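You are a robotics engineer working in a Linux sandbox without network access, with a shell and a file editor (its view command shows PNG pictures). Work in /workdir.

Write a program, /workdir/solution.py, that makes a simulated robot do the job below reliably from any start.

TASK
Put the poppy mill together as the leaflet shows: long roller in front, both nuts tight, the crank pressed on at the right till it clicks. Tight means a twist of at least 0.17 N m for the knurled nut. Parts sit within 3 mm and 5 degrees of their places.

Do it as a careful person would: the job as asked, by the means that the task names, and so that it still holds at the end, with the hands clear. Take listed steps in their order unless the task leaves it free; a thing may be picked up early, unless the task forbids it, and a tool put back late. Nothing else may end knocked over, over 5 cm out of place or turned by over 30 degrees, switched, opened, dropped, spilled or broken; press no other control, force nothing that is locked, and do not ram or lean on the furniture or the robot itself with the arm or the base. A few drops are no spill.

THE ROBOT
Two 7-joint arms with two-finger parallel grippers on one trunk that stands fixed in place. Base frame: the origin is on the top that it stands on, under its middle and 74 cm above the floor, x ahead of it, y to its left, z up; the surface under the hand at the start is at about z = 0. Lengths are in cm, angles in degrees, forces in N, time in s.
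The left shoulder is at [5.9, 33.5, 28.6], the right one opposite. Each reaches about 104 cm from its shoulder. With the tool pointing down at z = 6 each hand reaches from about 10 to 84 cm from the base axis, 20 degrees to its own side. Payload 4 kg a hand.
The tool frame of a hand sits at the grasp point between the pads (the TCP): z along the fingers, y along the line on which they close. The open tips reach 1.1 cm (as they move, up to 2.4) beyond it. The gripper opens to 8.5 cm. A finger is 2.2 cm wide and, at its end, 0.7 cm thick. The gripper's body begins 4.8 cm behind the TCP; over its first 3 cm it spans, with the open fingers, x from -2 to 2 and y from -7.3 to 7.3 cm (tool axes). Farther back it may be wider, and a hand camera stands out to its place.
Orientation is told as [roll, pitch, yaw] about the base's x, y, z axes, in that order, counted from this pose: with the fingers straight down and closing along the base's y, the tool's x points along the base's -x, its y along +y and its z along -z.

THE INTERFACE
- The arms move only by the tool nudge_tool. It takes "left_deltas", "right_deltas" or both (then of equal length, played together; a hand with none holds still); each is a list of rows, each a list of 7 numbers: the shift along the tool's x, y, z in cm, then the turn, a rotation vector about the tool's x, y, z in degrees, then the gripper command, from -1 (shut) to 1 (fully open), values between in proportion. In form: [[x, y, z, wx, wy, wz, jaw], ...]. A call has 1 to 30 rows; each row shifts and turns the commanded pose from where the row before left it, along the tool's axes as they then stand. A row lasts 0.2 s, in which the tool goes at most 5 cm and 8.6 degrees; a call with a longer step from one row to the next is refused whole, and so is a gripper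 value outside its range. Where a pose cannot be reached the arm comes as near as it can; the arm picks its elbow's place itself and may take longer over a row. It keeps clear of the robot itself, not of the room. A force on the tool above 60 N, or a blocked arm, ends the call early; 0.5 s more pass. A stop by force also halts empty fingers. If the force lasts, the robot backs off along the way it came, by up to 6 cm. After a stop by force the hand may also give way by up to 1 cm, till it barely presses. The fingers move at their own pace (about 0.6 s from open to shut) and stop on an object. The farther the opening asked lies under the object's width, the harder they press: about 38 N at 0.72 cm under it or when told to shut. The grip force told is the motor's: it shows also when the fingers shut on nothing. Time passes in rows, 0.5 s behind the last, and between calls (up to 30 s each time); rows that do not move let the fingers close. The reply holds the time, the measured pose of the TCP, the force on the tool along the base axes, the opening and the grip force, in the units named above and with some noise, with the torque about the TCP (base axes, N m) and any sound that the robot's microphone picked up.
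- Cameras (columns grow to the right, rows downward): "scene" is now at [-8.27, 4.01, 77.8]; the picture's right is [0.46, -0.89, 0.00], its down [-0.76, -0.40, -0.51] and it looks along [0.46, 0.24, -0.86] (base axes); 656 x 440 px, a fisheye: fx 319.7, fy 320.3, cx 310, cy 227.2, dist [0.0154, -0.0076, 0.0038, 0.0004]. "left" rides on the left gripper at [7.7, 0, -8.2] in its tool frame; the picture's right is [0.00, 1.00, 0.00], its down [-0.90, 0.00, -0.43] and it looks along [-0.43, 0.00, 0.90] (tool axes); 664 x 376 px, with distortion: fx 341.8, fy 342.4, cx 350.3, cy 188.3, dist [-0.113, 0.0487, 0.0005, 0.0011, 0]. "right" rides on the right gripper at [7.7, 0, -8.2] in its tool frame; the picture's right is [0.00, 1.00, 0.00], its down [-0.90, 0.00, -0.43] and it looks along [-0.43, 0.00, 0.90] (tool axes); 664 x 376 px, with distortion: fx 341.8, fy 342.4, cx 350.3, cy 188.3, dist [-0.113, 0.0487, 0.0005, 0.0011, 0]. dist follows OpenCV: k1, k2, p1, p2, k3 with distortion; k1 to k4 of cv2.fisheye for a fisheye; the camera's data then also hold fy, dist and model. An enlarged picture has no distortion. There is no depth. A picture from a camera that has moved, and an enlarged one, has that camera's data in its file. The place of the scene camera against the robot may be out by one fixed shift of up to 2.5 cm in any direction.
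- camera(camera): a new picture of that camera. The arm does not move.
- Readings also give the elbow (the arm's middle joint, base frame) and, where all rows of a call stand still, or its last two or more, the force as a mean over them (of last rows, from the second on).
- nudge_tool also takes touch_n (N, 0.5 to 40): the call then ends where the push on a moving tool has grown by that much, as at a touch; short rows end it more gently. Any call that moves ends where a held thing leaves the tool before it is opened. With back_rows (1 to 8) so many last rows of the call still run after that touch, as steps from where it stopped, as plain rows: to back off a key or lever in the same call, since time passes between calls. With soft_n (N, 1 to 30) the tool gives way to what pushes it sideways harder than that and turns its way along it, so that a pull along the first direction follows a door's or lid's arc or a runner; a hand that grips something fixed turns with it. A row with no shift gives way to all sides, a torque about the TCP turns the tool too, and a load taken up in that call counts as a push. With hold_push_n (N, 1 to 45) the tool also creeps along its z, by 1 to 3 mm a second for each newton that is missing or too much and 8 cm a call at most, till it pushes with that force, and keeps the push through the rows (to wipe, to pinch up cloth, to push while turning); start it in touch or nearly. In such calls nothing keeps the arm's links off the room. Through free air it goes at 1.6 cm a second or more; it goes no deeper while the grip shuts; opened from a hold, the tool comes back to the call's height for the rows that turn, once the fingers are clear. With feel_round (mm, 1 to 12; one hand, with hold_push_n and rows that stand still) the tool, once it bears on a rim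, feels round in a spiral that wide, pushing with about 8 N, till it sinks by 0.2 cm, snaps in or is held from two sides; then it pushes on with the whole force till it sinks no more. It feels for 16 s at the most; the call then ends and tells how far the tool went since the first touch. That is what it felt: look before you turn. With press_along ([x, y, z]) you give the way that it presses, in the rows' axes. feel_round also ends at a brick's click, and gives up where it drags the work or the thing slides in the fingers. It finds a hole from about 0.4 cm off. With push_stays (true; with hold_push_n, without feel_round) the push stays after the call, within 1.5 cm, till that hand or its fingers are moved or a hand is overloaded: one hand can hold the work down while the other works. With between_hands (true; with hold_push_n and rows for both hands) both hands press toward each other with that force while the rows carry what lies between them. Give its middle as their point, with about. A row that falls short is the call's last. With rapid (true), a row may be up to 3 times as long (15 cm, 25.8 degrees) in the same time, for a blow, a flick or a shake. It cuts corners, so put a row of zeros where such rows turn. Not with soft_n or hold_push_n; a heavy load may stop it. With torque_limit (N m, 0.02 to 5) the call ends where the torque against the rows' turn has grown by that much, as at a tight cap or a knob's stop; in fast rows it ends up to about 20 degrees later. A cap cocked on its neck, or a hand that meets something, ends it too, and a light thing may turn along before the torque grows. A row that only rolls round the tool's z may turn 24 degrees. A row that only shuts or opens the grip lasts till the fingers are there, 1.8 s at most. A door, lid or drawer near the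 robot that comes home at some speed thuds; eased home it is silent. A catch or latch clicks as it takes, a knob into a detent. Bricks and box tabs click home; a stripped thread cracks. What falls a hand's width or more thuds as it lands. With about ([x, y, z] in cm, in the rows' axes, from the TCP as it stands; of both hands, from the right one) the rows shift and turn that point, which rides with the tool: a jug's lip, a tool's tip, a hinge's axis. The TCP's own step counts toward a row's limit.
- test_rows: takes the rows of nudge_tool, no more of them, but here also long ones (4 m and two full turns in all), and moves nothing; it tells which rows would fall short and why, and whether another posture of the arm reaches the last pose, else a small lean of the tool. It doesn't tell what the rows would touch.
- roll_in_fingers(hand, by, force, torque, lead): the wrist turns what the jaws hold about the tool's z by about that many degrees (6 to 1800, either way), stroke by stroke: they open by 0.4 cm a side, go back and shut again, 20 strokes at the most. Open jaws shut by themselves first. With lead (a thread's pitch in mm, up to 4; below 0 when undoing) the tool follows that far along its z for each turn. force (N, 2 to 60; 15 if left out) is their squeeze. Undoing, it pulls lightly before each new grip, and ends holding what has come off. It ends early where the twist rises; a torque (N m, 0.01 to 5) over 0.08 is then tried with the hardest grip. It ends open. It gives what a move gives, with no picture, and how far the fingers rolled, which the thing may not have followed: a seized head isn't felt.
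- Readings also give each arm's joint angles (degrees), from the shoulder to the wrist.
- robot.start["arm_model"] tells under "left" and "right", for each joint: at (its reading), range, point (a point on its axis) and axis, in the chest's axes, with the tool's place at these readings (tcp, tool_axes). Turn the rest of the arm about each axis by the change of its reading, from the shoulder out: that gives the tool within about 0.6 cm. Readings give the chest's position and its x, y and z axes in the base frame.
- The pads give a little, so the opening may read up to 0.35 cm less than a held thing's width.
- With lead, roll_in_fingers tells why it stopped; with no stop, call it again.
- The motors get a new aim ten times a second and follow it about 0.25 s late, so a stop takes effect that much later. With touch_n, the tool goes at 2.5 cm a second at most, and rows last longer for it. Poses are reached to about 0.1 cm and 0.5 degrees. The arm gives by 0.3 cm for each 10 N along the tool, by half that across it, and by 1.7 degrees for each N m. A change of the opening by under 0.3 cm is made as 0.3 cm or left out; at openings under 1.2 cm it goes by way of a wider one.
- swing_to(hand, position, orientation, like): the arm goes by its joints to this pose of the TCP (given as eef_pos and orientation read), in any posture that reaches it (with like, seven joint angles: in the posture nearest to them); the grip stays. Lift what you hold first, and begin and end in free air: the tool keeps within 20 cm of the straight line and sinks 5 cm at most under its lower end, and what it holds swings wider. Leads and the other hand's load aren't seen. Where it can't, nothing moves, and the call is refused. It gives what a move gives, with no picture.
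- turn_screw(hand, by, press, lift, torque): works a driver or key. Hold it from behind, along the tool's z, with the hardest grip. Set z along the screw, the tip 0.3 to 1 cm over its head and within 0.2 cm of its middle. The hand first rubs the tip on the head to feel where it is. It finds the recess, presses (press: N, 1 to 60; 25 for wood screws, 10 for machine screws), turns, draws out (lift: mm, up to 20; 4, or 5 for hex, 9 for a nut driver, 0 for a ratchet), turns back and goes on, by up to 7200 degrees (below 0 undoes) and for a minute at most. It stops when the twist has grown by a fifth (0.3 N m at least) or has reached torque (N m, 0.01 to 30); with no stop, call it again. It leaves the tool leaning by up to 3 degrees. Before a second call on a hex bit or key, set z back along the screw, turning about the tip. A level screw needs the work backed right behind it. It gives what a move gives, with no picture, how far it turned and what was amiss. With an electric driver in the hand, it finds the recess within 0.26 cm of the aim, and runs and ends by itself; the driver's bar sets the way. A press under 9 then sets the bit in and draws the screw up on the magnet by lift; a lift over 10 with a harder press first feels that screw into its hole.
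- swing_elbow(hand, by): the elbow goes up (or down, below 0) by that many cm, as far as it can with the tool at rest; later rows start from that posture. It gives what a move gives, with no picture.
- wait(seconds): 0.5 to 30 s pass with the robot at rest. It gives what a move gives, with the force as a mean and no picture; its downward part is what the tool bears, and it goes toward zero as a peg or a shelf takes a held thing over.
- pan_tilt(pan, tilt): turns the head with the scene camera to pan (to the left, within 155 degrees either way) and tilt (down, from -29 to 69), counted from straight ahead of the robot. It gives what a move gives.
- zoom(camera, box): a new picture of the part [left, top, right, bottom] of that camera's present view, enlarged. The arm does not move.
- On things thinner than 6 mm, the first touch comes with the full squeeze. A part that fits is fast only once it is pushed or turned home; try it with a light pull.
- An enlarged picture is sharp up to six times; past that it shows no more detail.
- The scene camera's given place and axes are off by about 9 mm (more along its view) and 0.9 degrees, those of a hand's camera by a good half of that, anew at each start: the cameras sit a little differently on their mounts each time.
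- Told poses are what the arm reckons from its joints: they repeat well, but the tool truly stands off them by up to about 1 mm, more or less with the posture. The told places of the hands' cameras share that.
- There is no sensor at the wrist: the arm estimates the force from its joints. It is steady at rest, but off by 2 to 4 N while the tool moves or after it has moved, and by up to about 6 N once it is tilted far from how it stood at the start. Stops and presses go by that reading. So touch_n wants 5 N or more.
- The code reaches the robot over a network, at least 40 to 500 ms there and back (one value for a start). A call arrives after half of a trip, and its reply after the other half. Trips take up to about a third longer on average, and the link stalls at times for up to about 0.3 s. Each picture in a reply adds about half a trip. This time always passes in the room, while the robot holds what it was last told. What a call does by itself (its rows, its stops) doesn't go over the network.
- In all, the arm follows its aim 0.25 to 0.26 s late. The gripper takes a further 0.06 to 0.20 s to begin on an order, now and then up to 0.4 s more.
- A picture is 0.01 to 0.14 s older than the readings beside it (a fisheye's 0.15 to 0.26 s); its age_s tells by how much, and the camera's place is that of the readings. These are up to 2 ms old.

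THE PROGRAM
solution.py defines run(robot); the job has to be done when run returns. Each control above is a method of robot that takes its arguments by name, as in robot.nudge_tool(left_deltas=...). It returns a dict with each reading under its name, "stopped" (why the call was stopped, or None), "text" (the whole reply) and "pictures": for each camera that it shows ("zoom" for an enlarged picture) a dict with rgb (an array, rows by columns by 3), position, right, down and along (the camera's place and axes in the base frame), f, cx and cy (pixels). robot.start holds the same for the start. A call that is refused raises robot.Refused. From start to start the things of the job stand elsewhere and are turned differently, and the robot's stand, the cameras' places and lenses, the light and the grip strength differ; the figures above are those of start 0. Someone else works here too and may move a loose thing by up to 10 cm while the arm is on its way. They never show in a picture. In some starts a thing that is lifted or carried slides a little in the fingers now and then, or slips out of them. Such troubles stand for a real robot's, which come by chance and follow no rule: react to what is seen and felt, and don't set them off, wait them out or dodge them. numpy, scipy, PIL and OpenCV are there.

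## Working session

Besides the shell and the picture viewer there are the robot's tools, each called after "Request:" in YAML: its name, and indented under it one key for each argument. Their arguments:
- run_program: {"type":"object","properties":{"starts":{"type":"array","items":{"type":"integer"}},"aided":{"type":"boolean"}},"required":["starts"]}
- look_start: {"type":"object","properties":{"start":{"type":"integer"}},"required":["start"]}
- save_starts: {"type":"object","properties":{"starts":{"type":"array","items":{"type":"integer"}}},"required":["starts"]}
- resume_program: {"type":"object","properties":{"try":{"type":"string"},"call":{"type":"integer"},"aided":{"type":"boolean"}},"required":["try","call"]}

Start 0 reads:
clock: 0.0
left_eef_pos: [42.37, 17.83, 35.35]
left_orientation: [0.0, 0.0, 0.1]
left_ft_force: [0.0, 0.0, 0.0]
left_moment: [0.0, 0.0, 0.0]
left_opening: 8.53
left_finger_force: 0.1
left_joint angles: [-14.6, 17.3, -50.8, 84.0, 13.4, 85.0, 143.9]
left_elbow: [17.4, 36.81, 68.89]
right_eef_pos: [44.88, -9.96, 31.49]
right_orientation: [0.0, 0.0, 0.1]
right_ft_force: [0.0, 0.0, 0.0]
right_moment: [0.0, 0.0, 0.0]
right_opening: 8.53
right_finger_force: 0.1
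right_joint angles: [14.1, 21.8, -24.4, 80.0, 9.0, 80.1, 141.5]
right_elbow: [21.1, -29.82, 67.82]
chest position: [-0.0, 0.0, 28.58]
chest axes: [[1.0, 0.0004, 0.0], [-0.0004, 1.0, 0.0], [0.0, 0.0, 1.0]]
head pan, tilt: [27.4, 59.1]
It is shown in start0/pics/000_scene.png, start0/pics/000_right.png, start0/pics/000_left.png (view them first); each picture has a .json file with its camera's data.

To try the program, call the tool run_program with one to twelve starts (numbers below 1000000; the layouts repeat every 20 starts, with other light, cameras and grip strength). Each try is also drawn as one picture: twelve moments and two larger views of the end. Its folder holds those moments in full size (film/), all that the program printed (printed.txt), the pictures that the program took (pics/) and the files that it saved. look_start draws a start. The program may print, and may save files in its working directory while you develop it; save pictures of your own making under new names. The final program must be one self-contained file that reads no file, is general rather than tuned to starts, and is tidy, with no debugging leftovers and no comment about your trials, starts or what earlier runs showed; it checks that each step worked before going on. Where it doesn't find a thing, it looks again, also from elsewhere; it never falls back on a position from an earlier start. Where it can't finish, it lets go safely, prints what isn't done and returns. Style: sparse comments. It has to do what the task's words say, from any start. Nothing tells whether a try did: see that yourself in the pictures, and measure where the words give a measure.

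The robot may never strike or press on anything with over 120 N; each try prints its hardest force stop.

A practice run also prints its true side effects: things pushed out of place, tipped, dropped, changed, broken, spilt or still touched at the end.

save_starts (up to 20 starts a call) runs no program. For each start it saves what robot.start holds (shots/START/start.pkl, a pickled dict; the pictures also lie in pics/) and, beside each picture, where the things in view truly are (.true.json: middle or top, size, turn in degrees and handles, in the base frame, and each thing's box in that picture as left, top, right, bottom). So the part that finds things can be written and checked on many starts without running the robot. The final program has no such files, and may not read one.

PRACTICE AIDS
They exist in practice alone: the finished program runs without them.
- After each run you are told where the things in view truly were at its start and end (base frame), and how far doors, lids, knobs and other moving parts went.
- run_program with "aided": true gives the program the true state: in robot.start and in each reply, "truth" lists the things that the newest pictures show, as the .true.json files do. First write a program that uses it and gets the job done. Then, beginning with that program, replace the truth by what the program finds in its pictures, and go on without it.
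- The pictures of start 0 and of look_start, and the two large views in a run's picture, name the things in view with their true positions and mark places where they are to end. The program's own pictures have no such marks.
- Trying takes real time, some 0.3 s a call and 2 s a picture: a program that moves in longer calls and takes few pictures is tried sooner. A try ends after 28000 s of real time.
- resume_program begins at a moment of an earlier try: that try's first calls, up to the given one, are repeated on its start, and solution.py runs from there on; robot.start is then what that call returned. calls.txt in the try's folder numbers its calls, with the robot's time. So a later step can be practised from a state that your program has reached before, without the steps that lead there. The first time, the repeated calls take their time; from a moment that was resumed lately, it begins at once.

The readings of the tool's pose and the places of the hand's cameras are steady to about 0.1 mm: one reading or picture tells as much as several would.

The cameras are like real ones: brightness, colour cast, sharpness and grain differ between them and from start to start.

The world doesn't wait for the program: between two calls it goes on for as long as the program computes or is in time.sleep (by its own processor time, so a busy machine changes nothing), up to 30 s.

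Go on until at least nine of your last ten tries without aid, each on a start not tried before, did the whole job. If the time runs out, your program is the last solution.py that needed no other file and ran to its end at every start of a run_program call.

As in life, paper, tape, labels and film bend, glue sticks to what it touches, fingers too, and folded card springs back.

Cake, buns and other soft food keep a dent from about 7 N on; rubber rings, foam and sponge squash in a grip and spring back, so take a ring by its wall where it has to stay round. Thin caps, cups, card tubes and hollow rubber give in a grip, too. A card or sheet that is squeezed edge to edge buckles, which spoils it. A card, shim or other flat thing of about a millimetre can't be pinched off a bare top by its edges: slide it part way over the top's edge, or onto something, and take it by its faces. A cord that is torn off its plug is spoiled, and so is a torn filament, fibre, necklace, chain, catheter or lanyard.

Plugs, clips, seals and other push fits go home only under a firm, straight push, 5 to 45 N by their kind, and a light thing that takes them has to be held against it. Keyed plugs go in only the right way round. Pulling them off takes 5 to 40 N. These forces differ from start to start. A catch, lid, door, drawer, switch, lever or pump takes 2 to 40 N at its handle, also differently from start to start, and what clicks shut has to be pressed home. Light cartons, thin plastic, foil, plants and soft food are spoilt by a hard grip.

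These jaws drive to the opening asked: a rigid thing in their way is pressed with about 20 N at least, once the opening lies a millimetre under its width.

```bash
cd /workdir; ls -laR . | head -50; cat start0/pics/*.json; nproc; free -g; python3 -V; pip list 2>/dev/null
```

```text
.:
total 16
drwxr-xr-x  4 agent agent 4096 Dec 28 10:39 .
drwxr-xr-x 22 root  root  4096 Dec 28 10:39 ..
drwxr-xr-x  2 agent agent 4096 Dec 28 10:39 pics
drwxr-xr-x  3 agent agent 4096 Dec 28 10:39 start0

./pics:
total 8
drwxr-xr-x 2 agent agent 4096 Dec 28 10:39 .
drwxr-xr-x 4 agent agent 4096 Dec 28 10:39 ..

./start0:
total 12
drwxr-xr-x 3 agent agent 4096 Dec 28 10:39 .
drwxr-xr-x 4 agent agent 4096 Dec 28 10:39 ..
drwxr-xr-x 2 agent agent 4096 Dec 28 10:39 pics

./start0/pics:
total 1024
drwxr-xr-x 2 agent agent   4096 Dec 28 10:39 .
drwxr-xr-x 3 agent agent   4096 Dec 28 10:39 ..
-rw-r--r-- 1 agent agent    269 Jan  1  1970 000_left.json
-rw-r--r-- 1 agent agent 270355 Jan  1  1970 000_left.png
-rw-r--r-- 1 agent agent    269 Jan  1  1970 000_right.json
-rw-r--r-- 1 agent agent 303977 Jan  1  1970 000_right.png
-rw-r--r-- 1 agent agent    267 Jan  1  1970 000_scene.json
-rw-r--r-- 1 agent agent 442730 Jan  1  1970 000_scene.png
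{"position": [34.68, 17.78, 43.4], "right": [-0.0018, 1.0, -0.0003], "down": [0.9031, 0.0017, 0.4294], "along": [0.4294, 0.0005, -0.9031], "f": 341.8, "cx": 350.3, "cy": 188.3, "fy": 342.4, "dist": [-0.113, 0.0487, 0.0005, 0.0011, 0], "model": "radial", "age_s": 0.047}{"position": [37.18, -10.02, 39.64], "right": [-0.002, 1.0, 0.0003], "down": [0.9028, 0.0017, 0.4299], "along": [0.4299, 0.0012, -0.9028], "f": 341.8, "cx": 350.3, "cy": 188.3, "fy": 342.4, "dist": [-0.113, 0.0487, 0.0005, 0.0011, 0], "model": "radial", "age_s": 0.018}{"position": [-8.27, 4.01, 77.8], "right": [0.461, -0.8874, 0.0], "down": [-0.7616, -0.3957, -0.5132], "along": [0.4554, 0.2366, -0.8583], "f": 319.7, "cx": 310.0, "cy": 227.2, "fy": 320.3, "dist": [0.0154, -0.0076, 0.0038, 0.0004], "model": "fisheye", "age_s": 0.19}2
               total        used        free      shared  buff/cache   available
Mem:               3           0           3           0           0           3
Swap:              0           0           0
Python 3.13.15
```

View /workdir/start0/pics/000_scene.png

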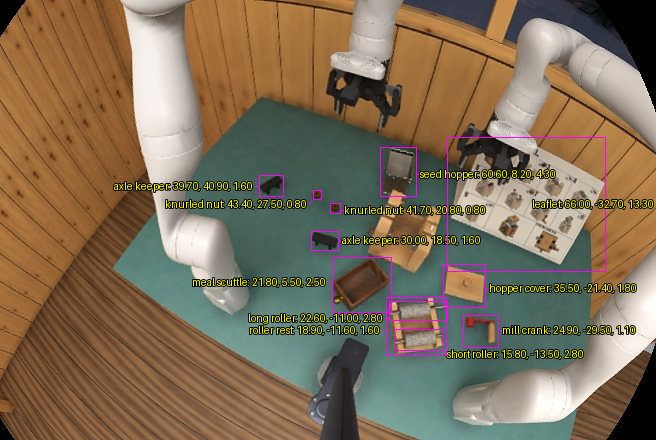

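View /workdir/start0/pics/000_right.png

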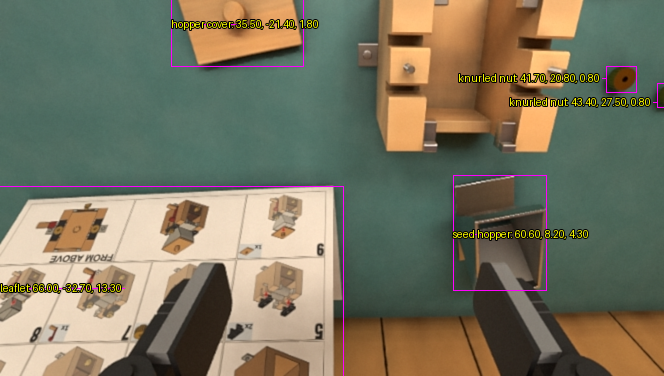

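View /workdir/start0/pics/000_left.png

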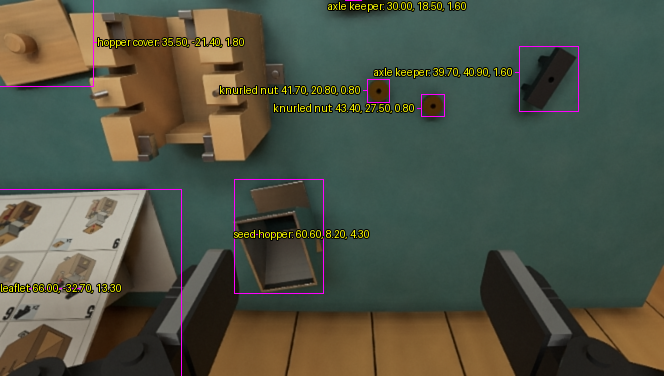

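Request:
save_starts:
  starts: [0,1,2,3,4,5,6,7,8,9,10,11,12,13,14,15,16,17,18,19]

```text
shots/0: start.pkl, pics/000_scene.true.json, pics/000_right.true.json, pics/000_left.true.json
shots/1: start.pkl, pics/000_scene.true.json, pics/000_right.true.json, pics/000_left.true.json
shots/2: start.pkl, pics/000_scene.true.json, pics/000_right.true.json, pics/000_left.true.json
shots/3: start.pkl, pics/000_scene.true.json, pics/000_right.true.json, pics/000_left.true.json
shots/4: start.pkl, pics/000_scene.true.json, pics/000_right.true.json, pics/000_left.true.json
shots/5: start.pkl, pics/000_scene.true.json, pics/000_right.true.json, pics/000_left.true.json
shots/6: start.pkl, pics/000_scene.true.json, pics/000_right.true.json, pics/000_left.true.json
shots/7: start.pkl, pics/000_scene.true.json, pics/000_right.true.json, pics/000_left.true.json
shots/8: start.pkl, pics/000_scene.true.json, pics/000_right.true.json, pics/000_left.true.json
shots/9: start.pkl, pics/000_scene.true.json, pics/000_right.true.json, pics/000_left.true.json
shots/10: start.pkl, pics/000_scene.true.json, pics/000_right.true.json, pics/000_left.true.json
shots/11: start.pkl, pics/000_scene.true.json, pics/000_right.true.json, pics/000_left.true.json
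shots/12: start.pkl, pics/000_scene.true.json, pics/000_right.true.json, pics/000_left.true.json
shots/13: start.pkl, pics/000_scene.true.json, pics/000_right.true.json, pics/000_left.true.json
shots/14: start.pkl, pics/000_scene.true.json, pics/000_right.true.json, pics/000_left.true.json
shots/15: start.pkl, pics/000_scene.true.json, pics/000_right.true.json, pics/000_left.true.json
shots/16: start.pkl, pics/000_scene.true.json, pics/000_right.true.json, pics/000_left.true.json
shots/17: start.pkl, pics/000_scene.true.json, pics/000_right.true.json, pics/000_left.true.json
shots/18: start.pkl, pics/000_scene.true.json, pics/000_right.true.json, pics/000_left.true.json
shots/19: start.pkl, pics/000_scene.true.json, pics/000_right.true.json, pics/000_left.true.json
```

Request:
look_start:
  start: 1

```text
clock: 0.0
left_eef_pos: [42.26, 18.07, 32.51]
left_orientation: [0.0, 0.0, -0.1]
left_ft_force: [0.0, 0.0, 0.0]
left_moment: [0.0, 0.0, 0.0]
left_opening: 8.52
left_finger_force: 0.1
left_joint angles: [-1.6, 13.9, -30.5, 89.3, 7.1, 78.7, 150.5]
left_elbow: [15.8, 33.91, 69.51]
right_eef_pos: [35.42, -12.66, 38.56]
right_orientation: [0.0, -0.2, 0.0]
right_ft_force: [0.0, 0.0, 0.0]
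right_moment: [0.0, 0.0, 0.0]
right_opening: 8.52
right_finger_force: 0.0
right_joint angles: [11.1, 7.3, -27.2, 85.1, 3.4, 88.3, 141.8]
right_elbow: [11.09, -32.59, 70.4]
chest position: [-0.0, 0.01, 28.56]
chest axes: [[1.0, 0.0, 0.0], [0.0, 1.0, 0.0], [0.0, 0.0, 1.0]]
head pan, tilt: [-31.3, 55.4]
pictures: runs/002_start1/pics/000_scene.png, runs/002_start1/pics/000_right.png, runs/002_start1/pics/000_left.png
```

```bash
cd /workdir; ls -R shots/0 runs; cat shots/0/pics/000_scene.true.json; echo; python3 -c "
import pickle
d=pickle.load(open('shots/0/start.pkl','rb'))
for k,v in d.items():
    if k=='pictures':
        for c,p in v.items(): print(c,{a:(b.shape if a=='rgb' else b) for a,b in p.items()})
    else: print(k,repr(v))
"; python3 -c "
import cv2,scipy,numpy,PIL;print(cv2.__version__,scipy.__version__,numpy.__version__,PIL.__version__)"; python3 -c "import matplotlib; print(matplotlib.__version__)"; which gcc g++ cc
```

```text
runs:
002_start1

runs/002_start1:
pics

runs/002_start1/pics:
000_left.json
000_left.png
000_right.json
000_right.png
000_scene.json
000_scene.png

shots/0:
pics
start.pkl

shots/0/pics:
000_left.json
000_left.png
000_left.true.json
000_right.json
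000_right.png
000_right.true.json
000_scene.json
000_scene.png
000_scene.true.json
{"time_s": 0.0, "things": [{"name": "meal scuttle", "centre": [21.8, 5.5, 2.5], "size": [7.7, 14.2, 5.0], "yaw": -119.0, "tilt": 0, "foot_top_z": [0.0, 5.0], "box": [332, 257, 391, 312]}, {"name": "long roller", "centre": [22.6, -11.0, 2.8], "size": [3.6, 3.6, 15.2], "yaw": 31.0, "tilt": 90, "foot_top_z": [0.6, 5.0], "box": [389, 301, 447, 320]}, {"name": "short roller", "centre": [15.8, -13.5, 2.8], "size": [3.6, 3.6, 12.4], "yaw": 31.0, "tilt": 90, "foot_top_z": [0.7, 4.9], "box": [394, 329, 443, 350]}, {"name": "axle keeper", "centre": [39.7, 40.9, 1.6], "size": [2.4, 6.8, 3.2], "yaw": 66.0, "tilt": 0, "foot_top_z": [0.0, 3.3], "box": [259, 175, 283, 196]}, {"name": "axle keeper", "centre": [30.0, 18.5, 1.6], "size": [2.4, 6.8, 3.2], "yaw": 6.0, "tilt": 0, "foot_top_z": [0.0, 3.3], "box": [311, 231, 338, 250]}, {"name": "seed hopper", "centre": [60.6, 8.2, 4.3], "size": [7.8, 12.0, 8.5], "yaw": 101.0, "tilt": 0, "foot_top_z": [0.0, 8.5], "box": [380, 147, 416, 196]}, {"name": "hopper cover", "centre": [35.5, -21.4, 1.8], "size": [8.2, 11.6, 3.5], "yaw": -171.0, "tilt": 0, "foot_top_z": [0.0, 3.5], "box": [443, 264, 485, 307]}, {"name": "knurled nut", "centre": [41.7, 20.8, 0.8], "size": [2.5, 2.4, 1.6], "yaw": -78.0, "tilt": 0, "foot_top_z": [0.0, 1.6], "box": [330, 203, 340, 213]}, {"name": "knurled nut", "centre": [43.4, 27.5, 0.8], "size": [2.5, 2.4, 1.6], "yaw": 173.0, "tilt": 0, "foot_top_z": [0.0, 1.6], "box": [313, 190, 321, 199]}, {"name": "mill crank", "centre": [24.9, -29.5, 1.1], "size": [8.8, 2.2, 5.8], "yaw": -75.0, "tilt": 89, "foot_top_z": [-0.2, 2.3], "box": [463, 315, 498, 347]}, {"name": "leaflet", "centre": [66.0, -32.7, 13.3], "size": [42.0, 19.3, 26.5], "yaw": -87.0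, "tilt": 0, "foot_top_z": [0.0, 26.5], "box": [447, 137, 605, 271]}, {"name": "roller rest", "centre": [18.9, -11.6, 1.6], "size": [11.2, 12.4, 3.2], "yaw": -59.0, "tilt": 0, "foot_top_z": [0.0, 3.2], "box": [386, 297, 446, 355]}]}
stopped None
text 'clock: 0.0\nleft_eef_pos: [42.37, 17.83, 35.35]\nleft_orientation: [0.0, 0.0, 0.1]\nleft_ft_force: [0.0, 0.0, 0.0]\nleft_moment: [0.0, 0.0, 0.0]\nleft_opening: 8.53\nleft_finger_force: 0.1\nleft_joint angles: [-14.6, 17.3, -50.8, 84.0, 13.4, 85.0, 143.9]\nleft_elbow: [17.4, 36.81, 68.89]\nright_eef_pos: [44.88, -9.96, 31.49]\nright_orientation: [0.0, 0.0, 0.1]\nright_ft_force: [0.0, 0.0, 0.0]\nright_moment: [0.0, 0.0, 0.0]\nright_opening: 8.53\nright_finger_force: 0.1\nright_joint angles: [14.1, 21.8, -24.4, 80.0, 9.0, 80.1, 141.5]\nright_elbow: [21.1, -29.82, 67.82]\nchest position: [-0.0, 0.0, 28.58]\nchest axes: [[1.0, 0.0004, 0.0], [-0.0004, 1.0, 0.0], [0.0, 0.0, 1.0]]\nhead pan, tilt: [27.4, 59.1]'
clock 0.0
left_eef_pos [42.37, 17.83, 35.35]
left_orientation [0.0, 0.0, 0.1]
left_ft_force [0.0, 0.0, 0.0]
left_moment [0.0, 0.0, 0.0]
left_opening 8.53
left_finger_force 0.1
left_joint angles [-14.6, 17.3, -50.8, 84.0, 13.4, 85.0, 143.9]
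left_elbow [17.4, 36.81, 68.89]
right_eef_pos [44.88, -9.96, 31.49]
right_orientation [0.0, 0.0, 0.1]
right_ft_force [0.0, 0.0, 0.0]
right_moment [0.0, 0.0, 0.0]
right_opening 8.53
right_finger_force 0.1
right_joint angles [14.1, 21.8, -24.4, 80.0, 9.0, 80.1, 141.5]
right_elbow [21.1, -29.82, 67.82]
chest position [-0.0, 0.0, 28.58]
chest axes [[1.0, 0.0004, 0.0], [-0.0004, 1.0, 0.0], [0.0, 0.0, 1.0]]
head pan, tilt [27.4, 59.1]
scene {'position': array([-8.27,  4.01, 77.8 ]), 'right': array([ 0.461 , -0.8874,  0.    ]), 'down': array([-0.7616, -0.3957, -0.5132]), 'along': array([ 0.4554,  0.2366, -0.8583]), 'f': 319.7, 'cx': 310.0, 'cy': 227.2, 'fy': 320.3, 'dist': array([ 0.0154, -0.0076,  0.0038,  0.0004]), 'model': 'fisheye', 'age_s': 0.19, 'rgb': (440, 656, 3)}
right {'position': array([ 37.18, -10.02,  39.64]), 'right': array([-2.e-03,  1.e+00,  3.e-04]), 'down': array([0.9028, 0.0017, 0.4299]), 'along': array([ 0.4299,  0.0012, -0.9028]), 'f': 341.8, 'cx': 350.3, 'cy': 188.3, 'fy': 342.4, 'dist': array([-0.113 ,  0.0487,  0.0005,  0.0011,  0.    ]), 'model': 'radial', 'age_s': 0.018, 'rgb': (376, 664, 3)}
left {'position': array([34.68, 17.78, 43.4 ]), 'right': array([-1.8e-03,  1.0e+00, -3.0e-04]), 'down': array([0.9031, 0.0017, 0.4294]), 'along': array([ 4.294e-01,  5.000e-04, -9.031e-01]), 'f': 341.8, 'cx': 350.3, 'cy': 188.3, 'fy': 342.4, 'dist': array([-0.113 ,  0.0487,  0.0005,  0.0011,  0.    ]), 'model': 'radial', 'age_s': 0.047, 'rgb': (376, 664, 3)}
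arm_model {'left': {'at': [-14.58, 17.29, -50.75, 84.05, 13.36, 84.97, 143.89], 'range': [[-175.0, 175.0], [-126.0, 126.0], [-175.0, 175.0], [2.0, 145.0], [-175.0, 175.0], [-117.0, 117.0], [-175.0, 175.0]], 'point': [[6.0, 33.0, -12.83], [5.86, 33.52, 0.0], [11.76, 35.71, 20.09], [17.45, 36.78, 40.32], [33.88, 24.04, 38.64], [42.4, 17.82, 37.7], [42.39, 17.81, 20.96]], 'axis': [[0.0, 0.0, -1.0], [-0.2517, 0.9678, 0.0], [0.2877, 0.0748, 0.9548], [0.5563, 0.7984, -0.2302], [0.8052, -0.5864, -0.0881], [0.5887, 0.8083, 0.0], [-0.0003, 0.0002, -1.0]], 'slides': [False, False, False, False, False, False, False], 'tcp': [42.38, 17.81, 6.75], 'tool_axes': [[-1.0, -0.0007, 0.0003], [-0.0007, 1.0, 0.0002], [-0.0003, 0.0002, -1.0]]}, 'right': {'at': [14.12, 21.78, -24.41, 80.03, 8.95, 80.05, 141.52], 'range': [[-175.0, 175.0], [-126.0, 126.0], [-175.0, 175.0], [2.0, 145.0], [-175.0, 175.0], [-117.0, 117.0], [-175.0, 175.0]], 'point': [[6.0, -33.0, -12.83], [6.13, -33.52, 0.0], [13.86, -32.24, 19.54], [21.05, -29.83, 39.17], [36.73, -16.53, 35.69], [44.88, -10.02, 33.87], [44.88, -10.0, 17.12]], 'axis': [[0.0, 0.0, 1.0], [-0.244, 0.9698, 0.0], [-0.3598, -0.0905, -0.9286], [-0.5944, 0.7894, 0.1533], [-0.7706, -0.6136, 0.1719], [-0.6229, 0.7823, 0.0], [-0.0006, -0.0005, 1.0]], 'slides': [False, False, False, False, False, False, False], 'tcp': [44.89, -9.99, 2.92], 'tool_axes': [[-1.0, -0.0008, -0.0006], [-0.0008, 1.0, 0.0005], [0.0006, 0.0005, -1.0]]}}
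4.12.0 1.16.1 2.3.5 12.3.0Traceback (most recent call last):
  File "<string>", line 1, in <module>
    import matplotlib; print(matplotlib.__version__)
    ^^^^^^^^^^^^^^^^^
ModuleNotFoundError: No module named 'matplotlib'
which: no gcc in (/usr/local/sbin:/usr/local/bin:/usr/sbin:/usr/bin:/sbin:/bin)
which: no g++ in (/usr/local/sbin:/usr/local/bin:/usr/sbin:/usr/bin:/sbin:/bin)
which: no cc in (/usr/local/sbin:/usr/local/bin:/usr/sbin:/usr/bin:/sbin:/bin)
```

View /workdir/runs/002_start1/pics/000_scene.png

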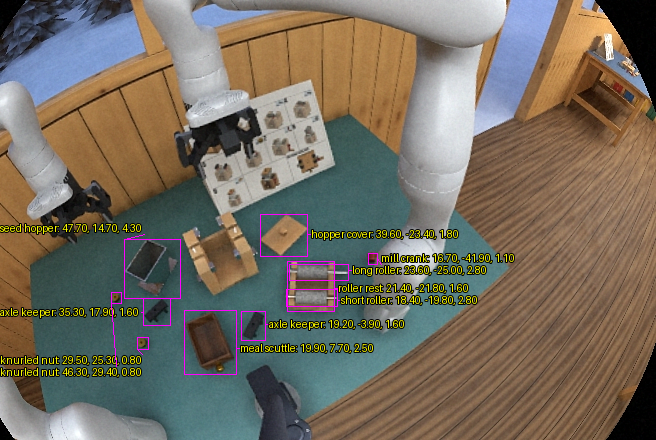

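```bash
cd /workdir; python3 - <<'E'
import json,glob
for s in range(20):
    T={}
    out=[]
    for c in ['scene','left','right']:
        for t in json.load(open(f'shots/{s}/pics/000_{c}.true.json'))['things']:
            k=(t['name'],tuple(t['centre']))
            if k not in T:
                T[k]=t
    print('---',s)
    print('; '.join(f"{t['name']} {t['centre']} y{t['yaw']:.0f} t{t['tilt']}" for t in T.values()))
print(set((t['name'],tuple(t['size'])) for s in range(20) for t in json.load(open(f'shots/{s}/pics/000_scene.true.json'))['things']))
E
cat > solution.py <<'E'
import numpy as np
def run(robot):
    r=robot.pan_tilt(pan=-24,tilt=40)
    print(r['text'])
    r=robot.camera(camera='scene')
    print(r['text'])
    print(r.keys())
    r=robot.swing_to(hand='right',position=[30,-45,35],orientation=[0,0,0])
    r=robot.camera(camera='scene')
    p=r['pictures']['scene']
    import cv2
    def proj(P):
        R=np.array([p['right'],p['down'],p['along']]); q=R@(np.array(P)-p['position'])
        return cv2.fisheye.projectPoints(q.reshape(1,1,3),np.zeros(3),np.zeros(3),np.array([[p['f'],0,p['cx']],[0,p['fy'],p['cy']],[0,0,1]]),np.array(p['dist']))[0].ravel()
    u,v=proj([66,-32.7,13.3])
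    z=robot.zoom(camera='scene',box=[int(u-90),int(v-60),int(u+90),int(v+60)])
    print(z['text']); print({k:(v.shape if k=='rgb' else v) for k,v in z['pictures']['zoom'].items()})
    for dx in (-40,40):
        for dy in (-28,28):
            robot.zoom(camera='scene',box=[int(u+dx-48),int(v+dy-32),int(u+dx+48),int(v+dy+32)])
E
```

```text
--- 0
meal scuttle [21.8, 5.5, 2.5] y-119 t0; long roller [22.6, -11.0, 2.8] y31 t90; short roller [15.8, -13.5, 2.8] y31 t90; axle keeper [39.7, 40.9, 1.6] y66 t0; axle keeper [30.0, 18.5, 1.6] y6 t0; seed hopper [60.6, 8.2, 4.3] y101 t0; hopper cover [35.5, -21.4, 1.8] y-171 t0; knurled nut [41.7, 20.8, 0.8] y-78 t0; knurled nut [43.4, 27.5, 0.8] y173 t0; mill crank [24.9, -29.5, 1.1] y-75 t89; leaflet [66.0, -32.7, 13.3] y-87 t0; roller rest [18.9, -11.6, 1.6] y-59 t0
--- 1
meal scuttle [19.9, 7.7, 2.5] y-93 t0; long roller [23.6, -25.0, 2.8] y-34 t90; short roller [18.4, -19.8, 2.8] y-34 t90; axle keeper [19.2, -3.9, 1.6] y-144 t0; axle keeper [35.3, 17.9, 1.6] y17 t0; seed hopper [47.7, 14.7, 4.3] y-142 t0; hopper cover [39.6, -23.4, 1.8] y20 t0; knurled nut [29.5, 25.3, 0.8] y92 t0; knurled nut [46.3, 29.4, 0.8] y-122 t0; mill crank [16.7, -41.9, 1.1] y-123 t89; roller rest [21.4, -21.8, 1.6] y-124 t0
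--- 2
meal scuttle [52.5, 17.1, 2.5] y-13 t0; long roller [42.2, -23.6, 2.8] y-14 t90; short roller [35.5, -20.6, 2.8] y-14 t90; axle keeper [27.4, 4.1, 1.6] y-153 t0; axle keeper [39.6, 18.1, 1.6] y-115 t0; seed hopper [57.7, -0.2, 4.3] y-59 t0; hopper cover [42.3, -39.2, 1.8] y88 t0; knurled nut [35.5, 5.7, 0.8] y-95 t0; knurled nut [32.3, 21.5, 0.8] y-176 t0; mill crank [21.6, -28.1, 2.9] y-164 t0; roller rest [39.1, -21.4, 1.6] y-104 t0; leaflet [64.1, -41.6, 13.3] y-93 t0
--- 3
meal scuttle [18.9, -5.6, 2.5] y-53 t0; long roller [34.8, -23.6, 2.8] y8 t90; short roller [27.5, -23.2, 2.8] y8 t90; axle keeper [12.1, 6.9, 1.6] y78 t0; axle keeper [34.2, 18.4, 1.6] y27 t0; seed hopper [61.2, 0.8, 4.3] y79 t0; hopper cover [48.0, -30.3, 1.8] y100 t0; knurled nut [47.7, 13.4, 0.8] y-140 t0; knurled nut [32.7, 29.0, 0.8] y40 t0; mill crank [36.0, -43.5, 2.9] y-164 t0; roller rest [31.1, -22.7, 1.6] y-82 t0; leaflet [66.6, -32.1, 13.3] y-91 t0
--- 4
meal scuttle [27.1, 11.8, 2.5] y172 t0; long roller [44.2, -33.3, 2.8] y-8 t90; short roller [37.3, -30.9, 2.8] y-8 t90; axle keeper [49.0, 14.9, 1.6] y-113 t0; axle keeper [10.3, 9.4, 1.6] y53 t0; seed hopper [58.0, -2.4, 4.3] y-161 t0; hopper cover [18.0, -8.0, 1.8] y154 t0; knurled nut [42.4, 8.5, 0.8] y-64 t0; knurled nut [29.9, 30.9, 0.8] y-33 t0; mill crank [20.6, -33.3, 2.9] y154 t0; roller rest [40.9, -31.4, 1.6] y-98 t0; leaflet [64.8, -33.2, 13.3] y-91 t0
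--- 5
meal scuttle [17.1, 17.6, 2.5] y-153 t0; long roller [17.1, -21.4, 2.8] y-24 t90; short roller [11.1, -17.2, 2.8] y-24 t90; axle keeper [17.2, 4.8, 1.6] y-118 t0; axle keeper [45.9, 31.7, 1.6] y-124 t0; seed hopper [51.8, 0.3, 4.3] y-151 t0; hopper cover [36.4, -27.4, 1.8] y109 t0; knurled nut [32.4, 21.0, 0.8] y55 t0; knurled nut [37.7, 20.4, 0.8] y-114 t0; mill crank [22.8, -36.4, 1.1] y0 t89; leaflet [60.7, -35.0, 13.3] y-90 t0; roller rest [14.5, -18.7, 1.6] y-114 t0
--- 6
meal scuttle [22.7, -9.9, 2.5] y119 t0; long roller [31.7, -33.6, 2.8] y23 t90; short roller [24.5, -35.2, 2.8] y23 t90; axle keeper [48.3, -6.2, 1.6] y174 t0; axle keeper [22.2, 3.1, 1.6] y-74 t0; seed hopper [53.8, 13.0, 4.3] y164 t0; hopper cover [46.7, -26.9, 1.8] y-112 t0; knurled nut [42.7, 11.9, 0.8] y-104 t0; knurled nut [39.2, 20.3, 0.8] y-93 t0; mill crank [44.7, -42.1, 1.1] y142 t89; roller rest [27.9, -33.7, 1.6] y-67 t0
--- 7
meal scuttle [26.3, 7.1, 2.5] y172 t0; long roller [31.0, -30.8, 2.8] y1 t90; short roller [23.8, -29.5, 2.8] y1 t90; axle keeper [46.7, 34.3, 1.6] y106 t0; axle keeper [21.6, 25.9, 1.6] y-35 t0; seed hopper [47.4, 12.9, 4.3] y-109 t0; hopper cover [21.0, -13.3, 1.8] y11 t0; knurled nut [36.7, 16.7, 0.8] y-105 t0; knurled nut [50.6, 23.7, 0.8] y-57 t0; mill crank [31.0, -52.3, 1.1] y-19 t89; leaflet [61.5, -35.4, 13.3] y-84 t0; roller rest [27.5, -29.5, 1.6] y-89 t0
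--- 8
meal scuttle [26.8, 25.4, 2.5] y-121 t0; long roller [27.0, -24.6, 2.8] y37 t90; short roller [20.4, -27.8, 2.8] y37 t90; axle keeper [50.0, 2.1, 1.6] y85 t0; axle keeper [40.1, 19.0, 1.6] y77 t0; seed hopper [21.9, -3.4, 4.3] y86 t0; hopper cover [39.9, -33.1, 1.8] y8 t0; knurled nut [34.8, 7.1, 0.8] y76 t0; knurled nut [47.4, 16.3, 0.8] y171 t0; mill crank [20.5, -44.9, 1.1] y98 t89; leaflet [65.6, -38.8, 13.3] y-95 t0; roller rest [23.3, -25.6, 1.6] y-53 t0
--- 9
meal scuttle [21.5, -7.3, 2.5] y-10 t0; long roller [26.3, -33.2, 2.8] y-31 t90; short roller [20.8, -28.3, 2.8] y-31 t90; axle keeper [43.2, 7.3, 1.6] y86 t0; axle keeper [8.0, -5.8, 1.6] y162 t0; seed hopper [24.0, 17.8, 4.3] y179 t0; hopper cover [44.8, -38.6, 1.8] y142 t0; knurled nut [45.0, 13.2, 0.8] y-122 t0; knurled nut [34.8, 23.2, 0.8] y-85 t0; mill crank [30.9, -47.5, 2.9] y179 t0; leaflet [65.8, -42.9, 13.3] y-86 t0
--- 10
meal scuttle [24.0, -2.1, 2.5] y-98 t0; long roller [22.1, -25.6, 2.8] y-11 t90; short roller [15.3, -22.9, 2.8] y-11 t90; axle keeper [25.2, 13.1, 1.6] y-35 t0; axle keeper [33.7, 18.8, 1.6] y160 t0; seed hopper [56.2, 8.7, 4.3] y-110 t0; hopper cover [37.6, -28.4, 1.8] y169 t0; knurled nut [39.5, 10.2, 0.8] y119 t0; knurled nut [27.7, 24.1, 0.8] y-65 t0; mill crank [37.7, -48.0, 2.9] y-153 t0; roller rest [18.9, -23.6, 1.6] y-101 t0; leaflet [64.3, -43.5, 13.3] y-85 t0
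--- 11
meal scuttle [50.3, -12.3, 2.5] y149 t0; long roller [68.8, -14.8, 2.8] y108 t90; short roller [69.7, -22.0, 2.8] y108 t90; axle keeper [27.5, -16.0, 1.6] y59 t0; axle keeper [39.9, 0.5, 1.6] y47 t0; seed hopper [28.0, 12.1, 4.3] y-169 t0; hopper cover [75.7, 7.9, 1.8] y-139 t0; knurled nut [26.1, -5.1, 0.8] y123 t0; knurled nut [21.4, -8.8, 0.8] y85 t0; mill crank [79.9, -9.7, 2.9] y-83 t0; roller rest [68.6, -18.6, 1.6] y18 t0
--- 12
meal scuttle [16.8, -5.8, 2.5] y-62 t0; long roller [44.9, -32.1, 2.8] y-3 t90; short roller [37.7, -30.3, 2.8] y-3 t90; axle keeper [39.8, 7.4, 1.6] y-9 t0; axle keeper [24.8, 16.6, 1.6] y-34 t0; seed hopper [50.4, 14.9, 4.3] y-20 t0; hopper cover [55.3, -8.1, 1.8] y-3 t0; knurled nut [34.1, 18.0, 0.8] y-90 t0; knurled nut [23.1, 24.5, 0.8] y13 t0; mill crank [36.5, -47.7, 1.1] y-53 t89; roller rest [41.4, -30.5, 1.6] y-93 t0; leaflet [62.2, -40.6, 13.3] y-83 t0
--- 13
meal scuttle [29.6, 24.3, 2.5] y-171 t0; long roller [21.4, -8.7, 2.8] y26 t90; short roller [14.3, -10.7, 2.8] y26 t90; axle keeper [22.2, 6.2, 1.6] y92 t0; axle keeper [19.3, 12.7, 1.6] y30 t0; seed hopper [37.4, 44.4, 4.3] y110 t0; hopper cover [37.5, -28.2, 1.8] y-178 t0; knurled nut [44.4, 24.5, 0.8] y35 t0; knurled nut [38.8, 24.3, 0.8] y-146 t0; mill crank [19.5, -32.7, 1.1] y-46 t89; roller rest [17.6, -9.0, 1.6] y-64 t0; leaflet [64.8, -31.3, 13.3] y-83 t0
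--- 14
meal scuttle [17.5, 17.1, 2.5] y-80 t0; long roller [25.6, -26.5, 2.8] y32 t90; short roller [18.8, -29.2, 2.8] y32 t90; axle keeper [25.2, -11.5, 1.6] y76 t0; axle keeper [30.7, 23.3, 1.6] y-36 t0; seed hopper [49.5, 8.0, 4.3] y49 t0; hopper cover [40.8, -34.4, 1.8] y-2 t0; knurled nut [31.8, 14.2, 0.8] y-105 t0; knurled nut [40.5, 28.6, 0.8] y-79 t0; mill crank [25.2, -42.1, 1.1] y91 t89; leaflet [62.7, -29.3, 13.3] y-85 t0; roller rest [21.9, -27.2, 1.6] y-58 t0
--- 15
meal scuttle [16.0, 5.1, 2.5] y155 t0; long roller [21.4, -23.0, 2.8] y-13 t90; short roller [14.7, -20.0, 2.8] y-13 t90; axle keeper [29.4, 33.1, 1.6] y-170 t0; axle keeper [16.4, 32.9, 1.6] y100 t0; seed hopper [16.9, 23.6, 4.3] y81 t0; hopper cover [36.7, -29.4, 1.8] y-77 t0; knurled nut [26.4, 18.3, 0.8] y179 t0; knurled nut [34.8, 31.2, 0.8] y47 t0; mill crank [16.5, -36.3, 2.9] y178 t0; leaflet [56.4, -26.6, 13.3] y-92 t0; roller rest [18.3, -20.8, 1.6] y-103 t0
--- 16
meal scuttle [15.5, 1.7, 2.5] y135 t0; long roller [24.3, -21.1, 2.8] y-35 t90; short roller [19.2, -15.9, 2.8] y-35 t90; axle keeper [16.3, 15.1, 1.6] y97 t0; axle keeper [32.6, 38.9, 1.6] y-15 t0; seed hopper [23.3, 29.4, 4.3] y-88 t0; hopper cover [41.2, -25.8, 1.8] y-75 t0; knurled nut [38.2, 20.1, 0.8] y-177 t0; knurled nut [22.1, 38.0, 0.8] y167 t0; mill crank [24.7, -35.0, 1.1] y11 t89; leaflet [61.4, -29.3, 13.3] y-89 t0; roller rest [22.2, -17.9, 1.6] y-125 t0
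--- 17
meal scuttle [34.6, 4.8, 2.5] y98 t0; long roller [41.0, -28.7, 2.8] y22 t90; short roller [33.8, -30.0, 2.8] y22 t90; axle keeper [42.7, 23.3, 1.6] y156 t0; axle keeper [31.9, 25.3, 1.6] y99 t0; seed hopper [19.4, -8.2, 4.3] y-99 t0; hopper cover [58.4, -2.9, 1.8] y105 t0; knurled nut [34.1, 17.5, 0.8] y-118 t0; knurled nut [31.3, 33.4, 0.8] y89 t0; mill crank [24.1, -43.6, 1.1] y-3 t89; roller rest [37.2, -28.7, 1.6] y-68 t0; leaflet [62.1, -39.2, 13.3] y-85 t0
--- 18
meal scuttle [11.1, 13.4, 2.5] y-96 t0; long roller [26.2, -28.7, 2.8] y25 t90; short roller [19.1, -30.5, 2.8] y25 t90; axle keeper [30.8, 23.1, 1.6] y-169 t0; axle keeper [32.1, 9.7, 1.6] y-97 t0; seed hopper [46.5, -2.2, 4.3] y-20 t0; hopper cover [10.8, -12.2, 1.8] y-112 t0; knurled nut [25.5, 15.7, 0.8] y162 t0; knurled nut [24.3, 20.8, 0.8] y-53 t0; leaflet [49.7, -40.7, 13.3] y-87 t0; roller rest [22.4, -28.9, 1.6] y-65 t0
--- 19
meal scuttle [25.3, 40.1, 2.5] y99 t0; long roller [15.9, -20.0, 2.8] y9 t90; short roller [8.6, -19.6, 2.8] y9 t90; axle keeper [23.3, 6.3, 1.6] y-149 t0; axle keeper [56.9, 11.5, 1.6] y-172 t0; seed hopper [12.4, 15.2, 4.3] y83 t0; hopper cover [32.4, -23.5, 1.8] y-22 t0; knurled nut [44.2, 13.0, 0.8] y-54 t0; knurled nut [30.4, 16.9, 0.8] y-58 t0; mill crank [18.1, -39.7, 2.9] y174 t0
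{('short roller', (3.6, 3.6, 12.4)), ('mill crank', (8.8, 2.2, 5.8)), ('axle keeper', (2.4, 6.8, 3.2)), ('leaflet', (42.0, 19.3, 26.5)), ('meal scuttle', (7.7, 14.2, 5.0)), ('long roller', (3.6, 3.6, 15.2)), ('knurled nut', (2.5, 2.4, 1.6)), ('roller rest', (11.2, 12.4, 3.2)), ('hopper cover', (8.2, 11.6, 3.5)), ('seed hopper', (7.8, 12.0, 8.5))}
```

Request:
run_program:
  starts: [0]

```text
start 0: the program ran to its end; ended at 6 s after 9 calls; force stops 0; side effects: none; picture: runs/003_start0/film.png
truly, at the start (base frame, cm): meal scuttle middle [21.8, 5.5, 2.5], turned -119.0 degrees; long roller middle [22.6, -11.0, 2.8], turned 31.0 degrees; short roller middle [15.8, -13.5, 2.8], turned 31.0 degrees; axle keeper middle [39.7, 40.9, 1.6], turned 66.0 degrees; axle keeper middle [30.0, 18.5, 1.6], turned 6.0 degrees; seed hopper middle [60.6, 8.2, 4.3], turned 101.0 degrees; hopper cover middle [35.5, -21.4, 1.8], turned -171.0 degrees; knurled nut middle [41.7, 20.8, 0.8], turned -78.0 degrees; knurled nut middle [43.4, 27.5, 0.8], turned 173.0 degrees; mill crank middle [24.9, -29.5, 1.1], turned -75.0 degrees; leaflet middle [66.0, -32.7, 13.3], turned -87.0 degrees; roller rest middle [18.9, -11.6, 1.6], turned -59.0 degrees
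truly, at the end (base frame, cm): meal scuttle middle [21.8, 5.5, 2.5], turned -119.0 degrees; long roller middle [22.6, -11.0, 2.8], turned 31.0 degrees; short roller middle [15.8, -13.5, 2.8], turned 31.0 degrees; axle keeper middle [39.7, 40.9, 1.6], turned 66.0 degrees; axle keeper middle [30.0, 18.5, 1.6], turned 6.0 degrees; seed hopper middle [60.6, 8.2, 4.3], turned 101.0 degrees; hopper cover middle [35.5, -21.4, 1.8], turned -171.0 degrees; knurled nut middle [41.7, 20.8, 0.8], turned -78.0 degrees; knurled nut middle [43.4, 27.5, 0.8], turned 173.0 degrees; mill crank middle [24.9, -29.5, 1.1], turned -75.0 degrees
clock: 1.6
left_eef_pos: [42.38, 17.81, 35.35]
left_orientation: [0.0, 0.0, 0.0]
left_ft_force: [-0.1, 0.0, 0.0]
left_moment: [0.0, -0.02, 0.01]
left_opening: 8.53
left_finger_force: 0.0
left_joint angles: [-14.6, 17.3, -50.8, 84.1, 13.4, 85.0, 143.9]
left_elbow: [17.49, 36.79, 68.89]
right_eef_pos: [44.88, -9.98, 31.49]
right_orientation: [0.0, 0.0, 0.0]
right_ft_force: [-0.2, 0.2, -0.1]
right_moment: [-0.03, -0.04, 0.0]
right_opening: 8.53
right_finger_force: 0.0
right_joint angles: [14.1, 21.8, -24.4, 80.0, 9.0, 80.1, 141.5]
right_elbow: [21.02, -29.81, 67.81]
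chest position: [-0.0, 0.0, 28.58]
chest axes: [[1.0, 0.0, 0.0], [0.0, 1.0, 0.0], [0.0, 0.0, 1.0]]
head pan, tilt: [-24.0, 40.0]
taken
dict_keys(['stopped', 'text', 'taken', 'pictures'])
3.50 times; it has an f, cx and cy of its own
{'position': array([-5.58, -4.64, 81.19]), 'right': array([-0.407 , -0.9134,  0.    ]), 'down': array([-0.587 ,  0.2616, -0.7662]), 'along': array([ 0.6999, -0.3119, -0.6426]), 'f': 1117.5, 'cx': 370.3, 'cy': 298.7, 'age_s': 0.192, 'rgb': (656, 656, 3)}
```

```bash
cd /workdir; ls -R runs/003_start0; cat runs/003_start0/calls.txt; cat runs/003_start0/pics/*zoom.json | head -c 1500
```

```text
runs/003_start0:
calls.txt
film
film.png
pics
printed.txt
solution.py

runs/003_start0/film:
00_0s.png
01_0s.png
02_2s.png
03_2s.png
04_2s.png
05_2s.png
06_6s.png
07_6s.png
08_6s.png
09_6s.png
10_6s.png
11_6s.png

runs/003_start0/pics:
000_left.json
000_left.png
000_right.json
000_right.png
000_scene.json
000_scene.png
002_scene.json
002_scene.png
004_scene.json
004_scene.png
005_zoom.json
005_zoom.png
006_zoom.json
006_zoom.png
007_zoom.json
007_zoom.png
008_zoom.json
008_zoom.png
009_zoom.json
009_zoom.png
1 1.6 s pan_tilt
2 1.7 s camera
3 5.8 s swing_to
4 5.9 s camera
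5 6.0 s zoom
6 6.1 s zoom
7 6.2 s zoom
8 6.3 s zoom
9 6.4 s zoom
{"position": [-5.58, -4.64, 81.19], "right": [-0.407, -0.9134, 0.0], "down": [-0.587, 0.2616, -0.7662], "along": [0.6999, -0.3119, -0.6426], "f": 1117.5, "cx": 370.3, "cy": 298.7, "age_s": 0.192}{"position": [-5.58, -4.64, 81.19], "right": [-0.407, -0.9134, 0.0], "down": [-0.587, 0.2616, -0.7662], "along": [0.6999, -0.3119, -0.6426], "f": 2097.6, "cx": 675.5, "cy": 466.1, "age_s": 0.215}{"position": [-5.58, -4.64, 81.19], "right": [-0.407, -0.9134, 0.0], "down": [-0.587, 0.2616, -0.7662], "along": [0.6999, -0.3119, -0.6426], "f": 2082.7, "cx": 675.4, "cy": 84.5, "age_s": 0.192}{"position": [-5.58, -4.64, 81.19], "right": [-0.407, -0.9134, 0.0], "down": [-0.587, 0.2616, -0.7662], "along": [0.6999, -0.3119, -0.6426], "f": 2134.2, "cx": 127.6, "cy": 466.6, "age_s": 0.193}{"position": [-5.58, -4.64, 81.19], "right": [-0.407, -0.9134, 0.0], "down": [-0.587, 0.2616, -0.7662], "along": [0.6999, -0.3119, -0.6426], "f": 2121.8, "cx": 127.8, "cy": 82.8, "age_s": 0.203}
```

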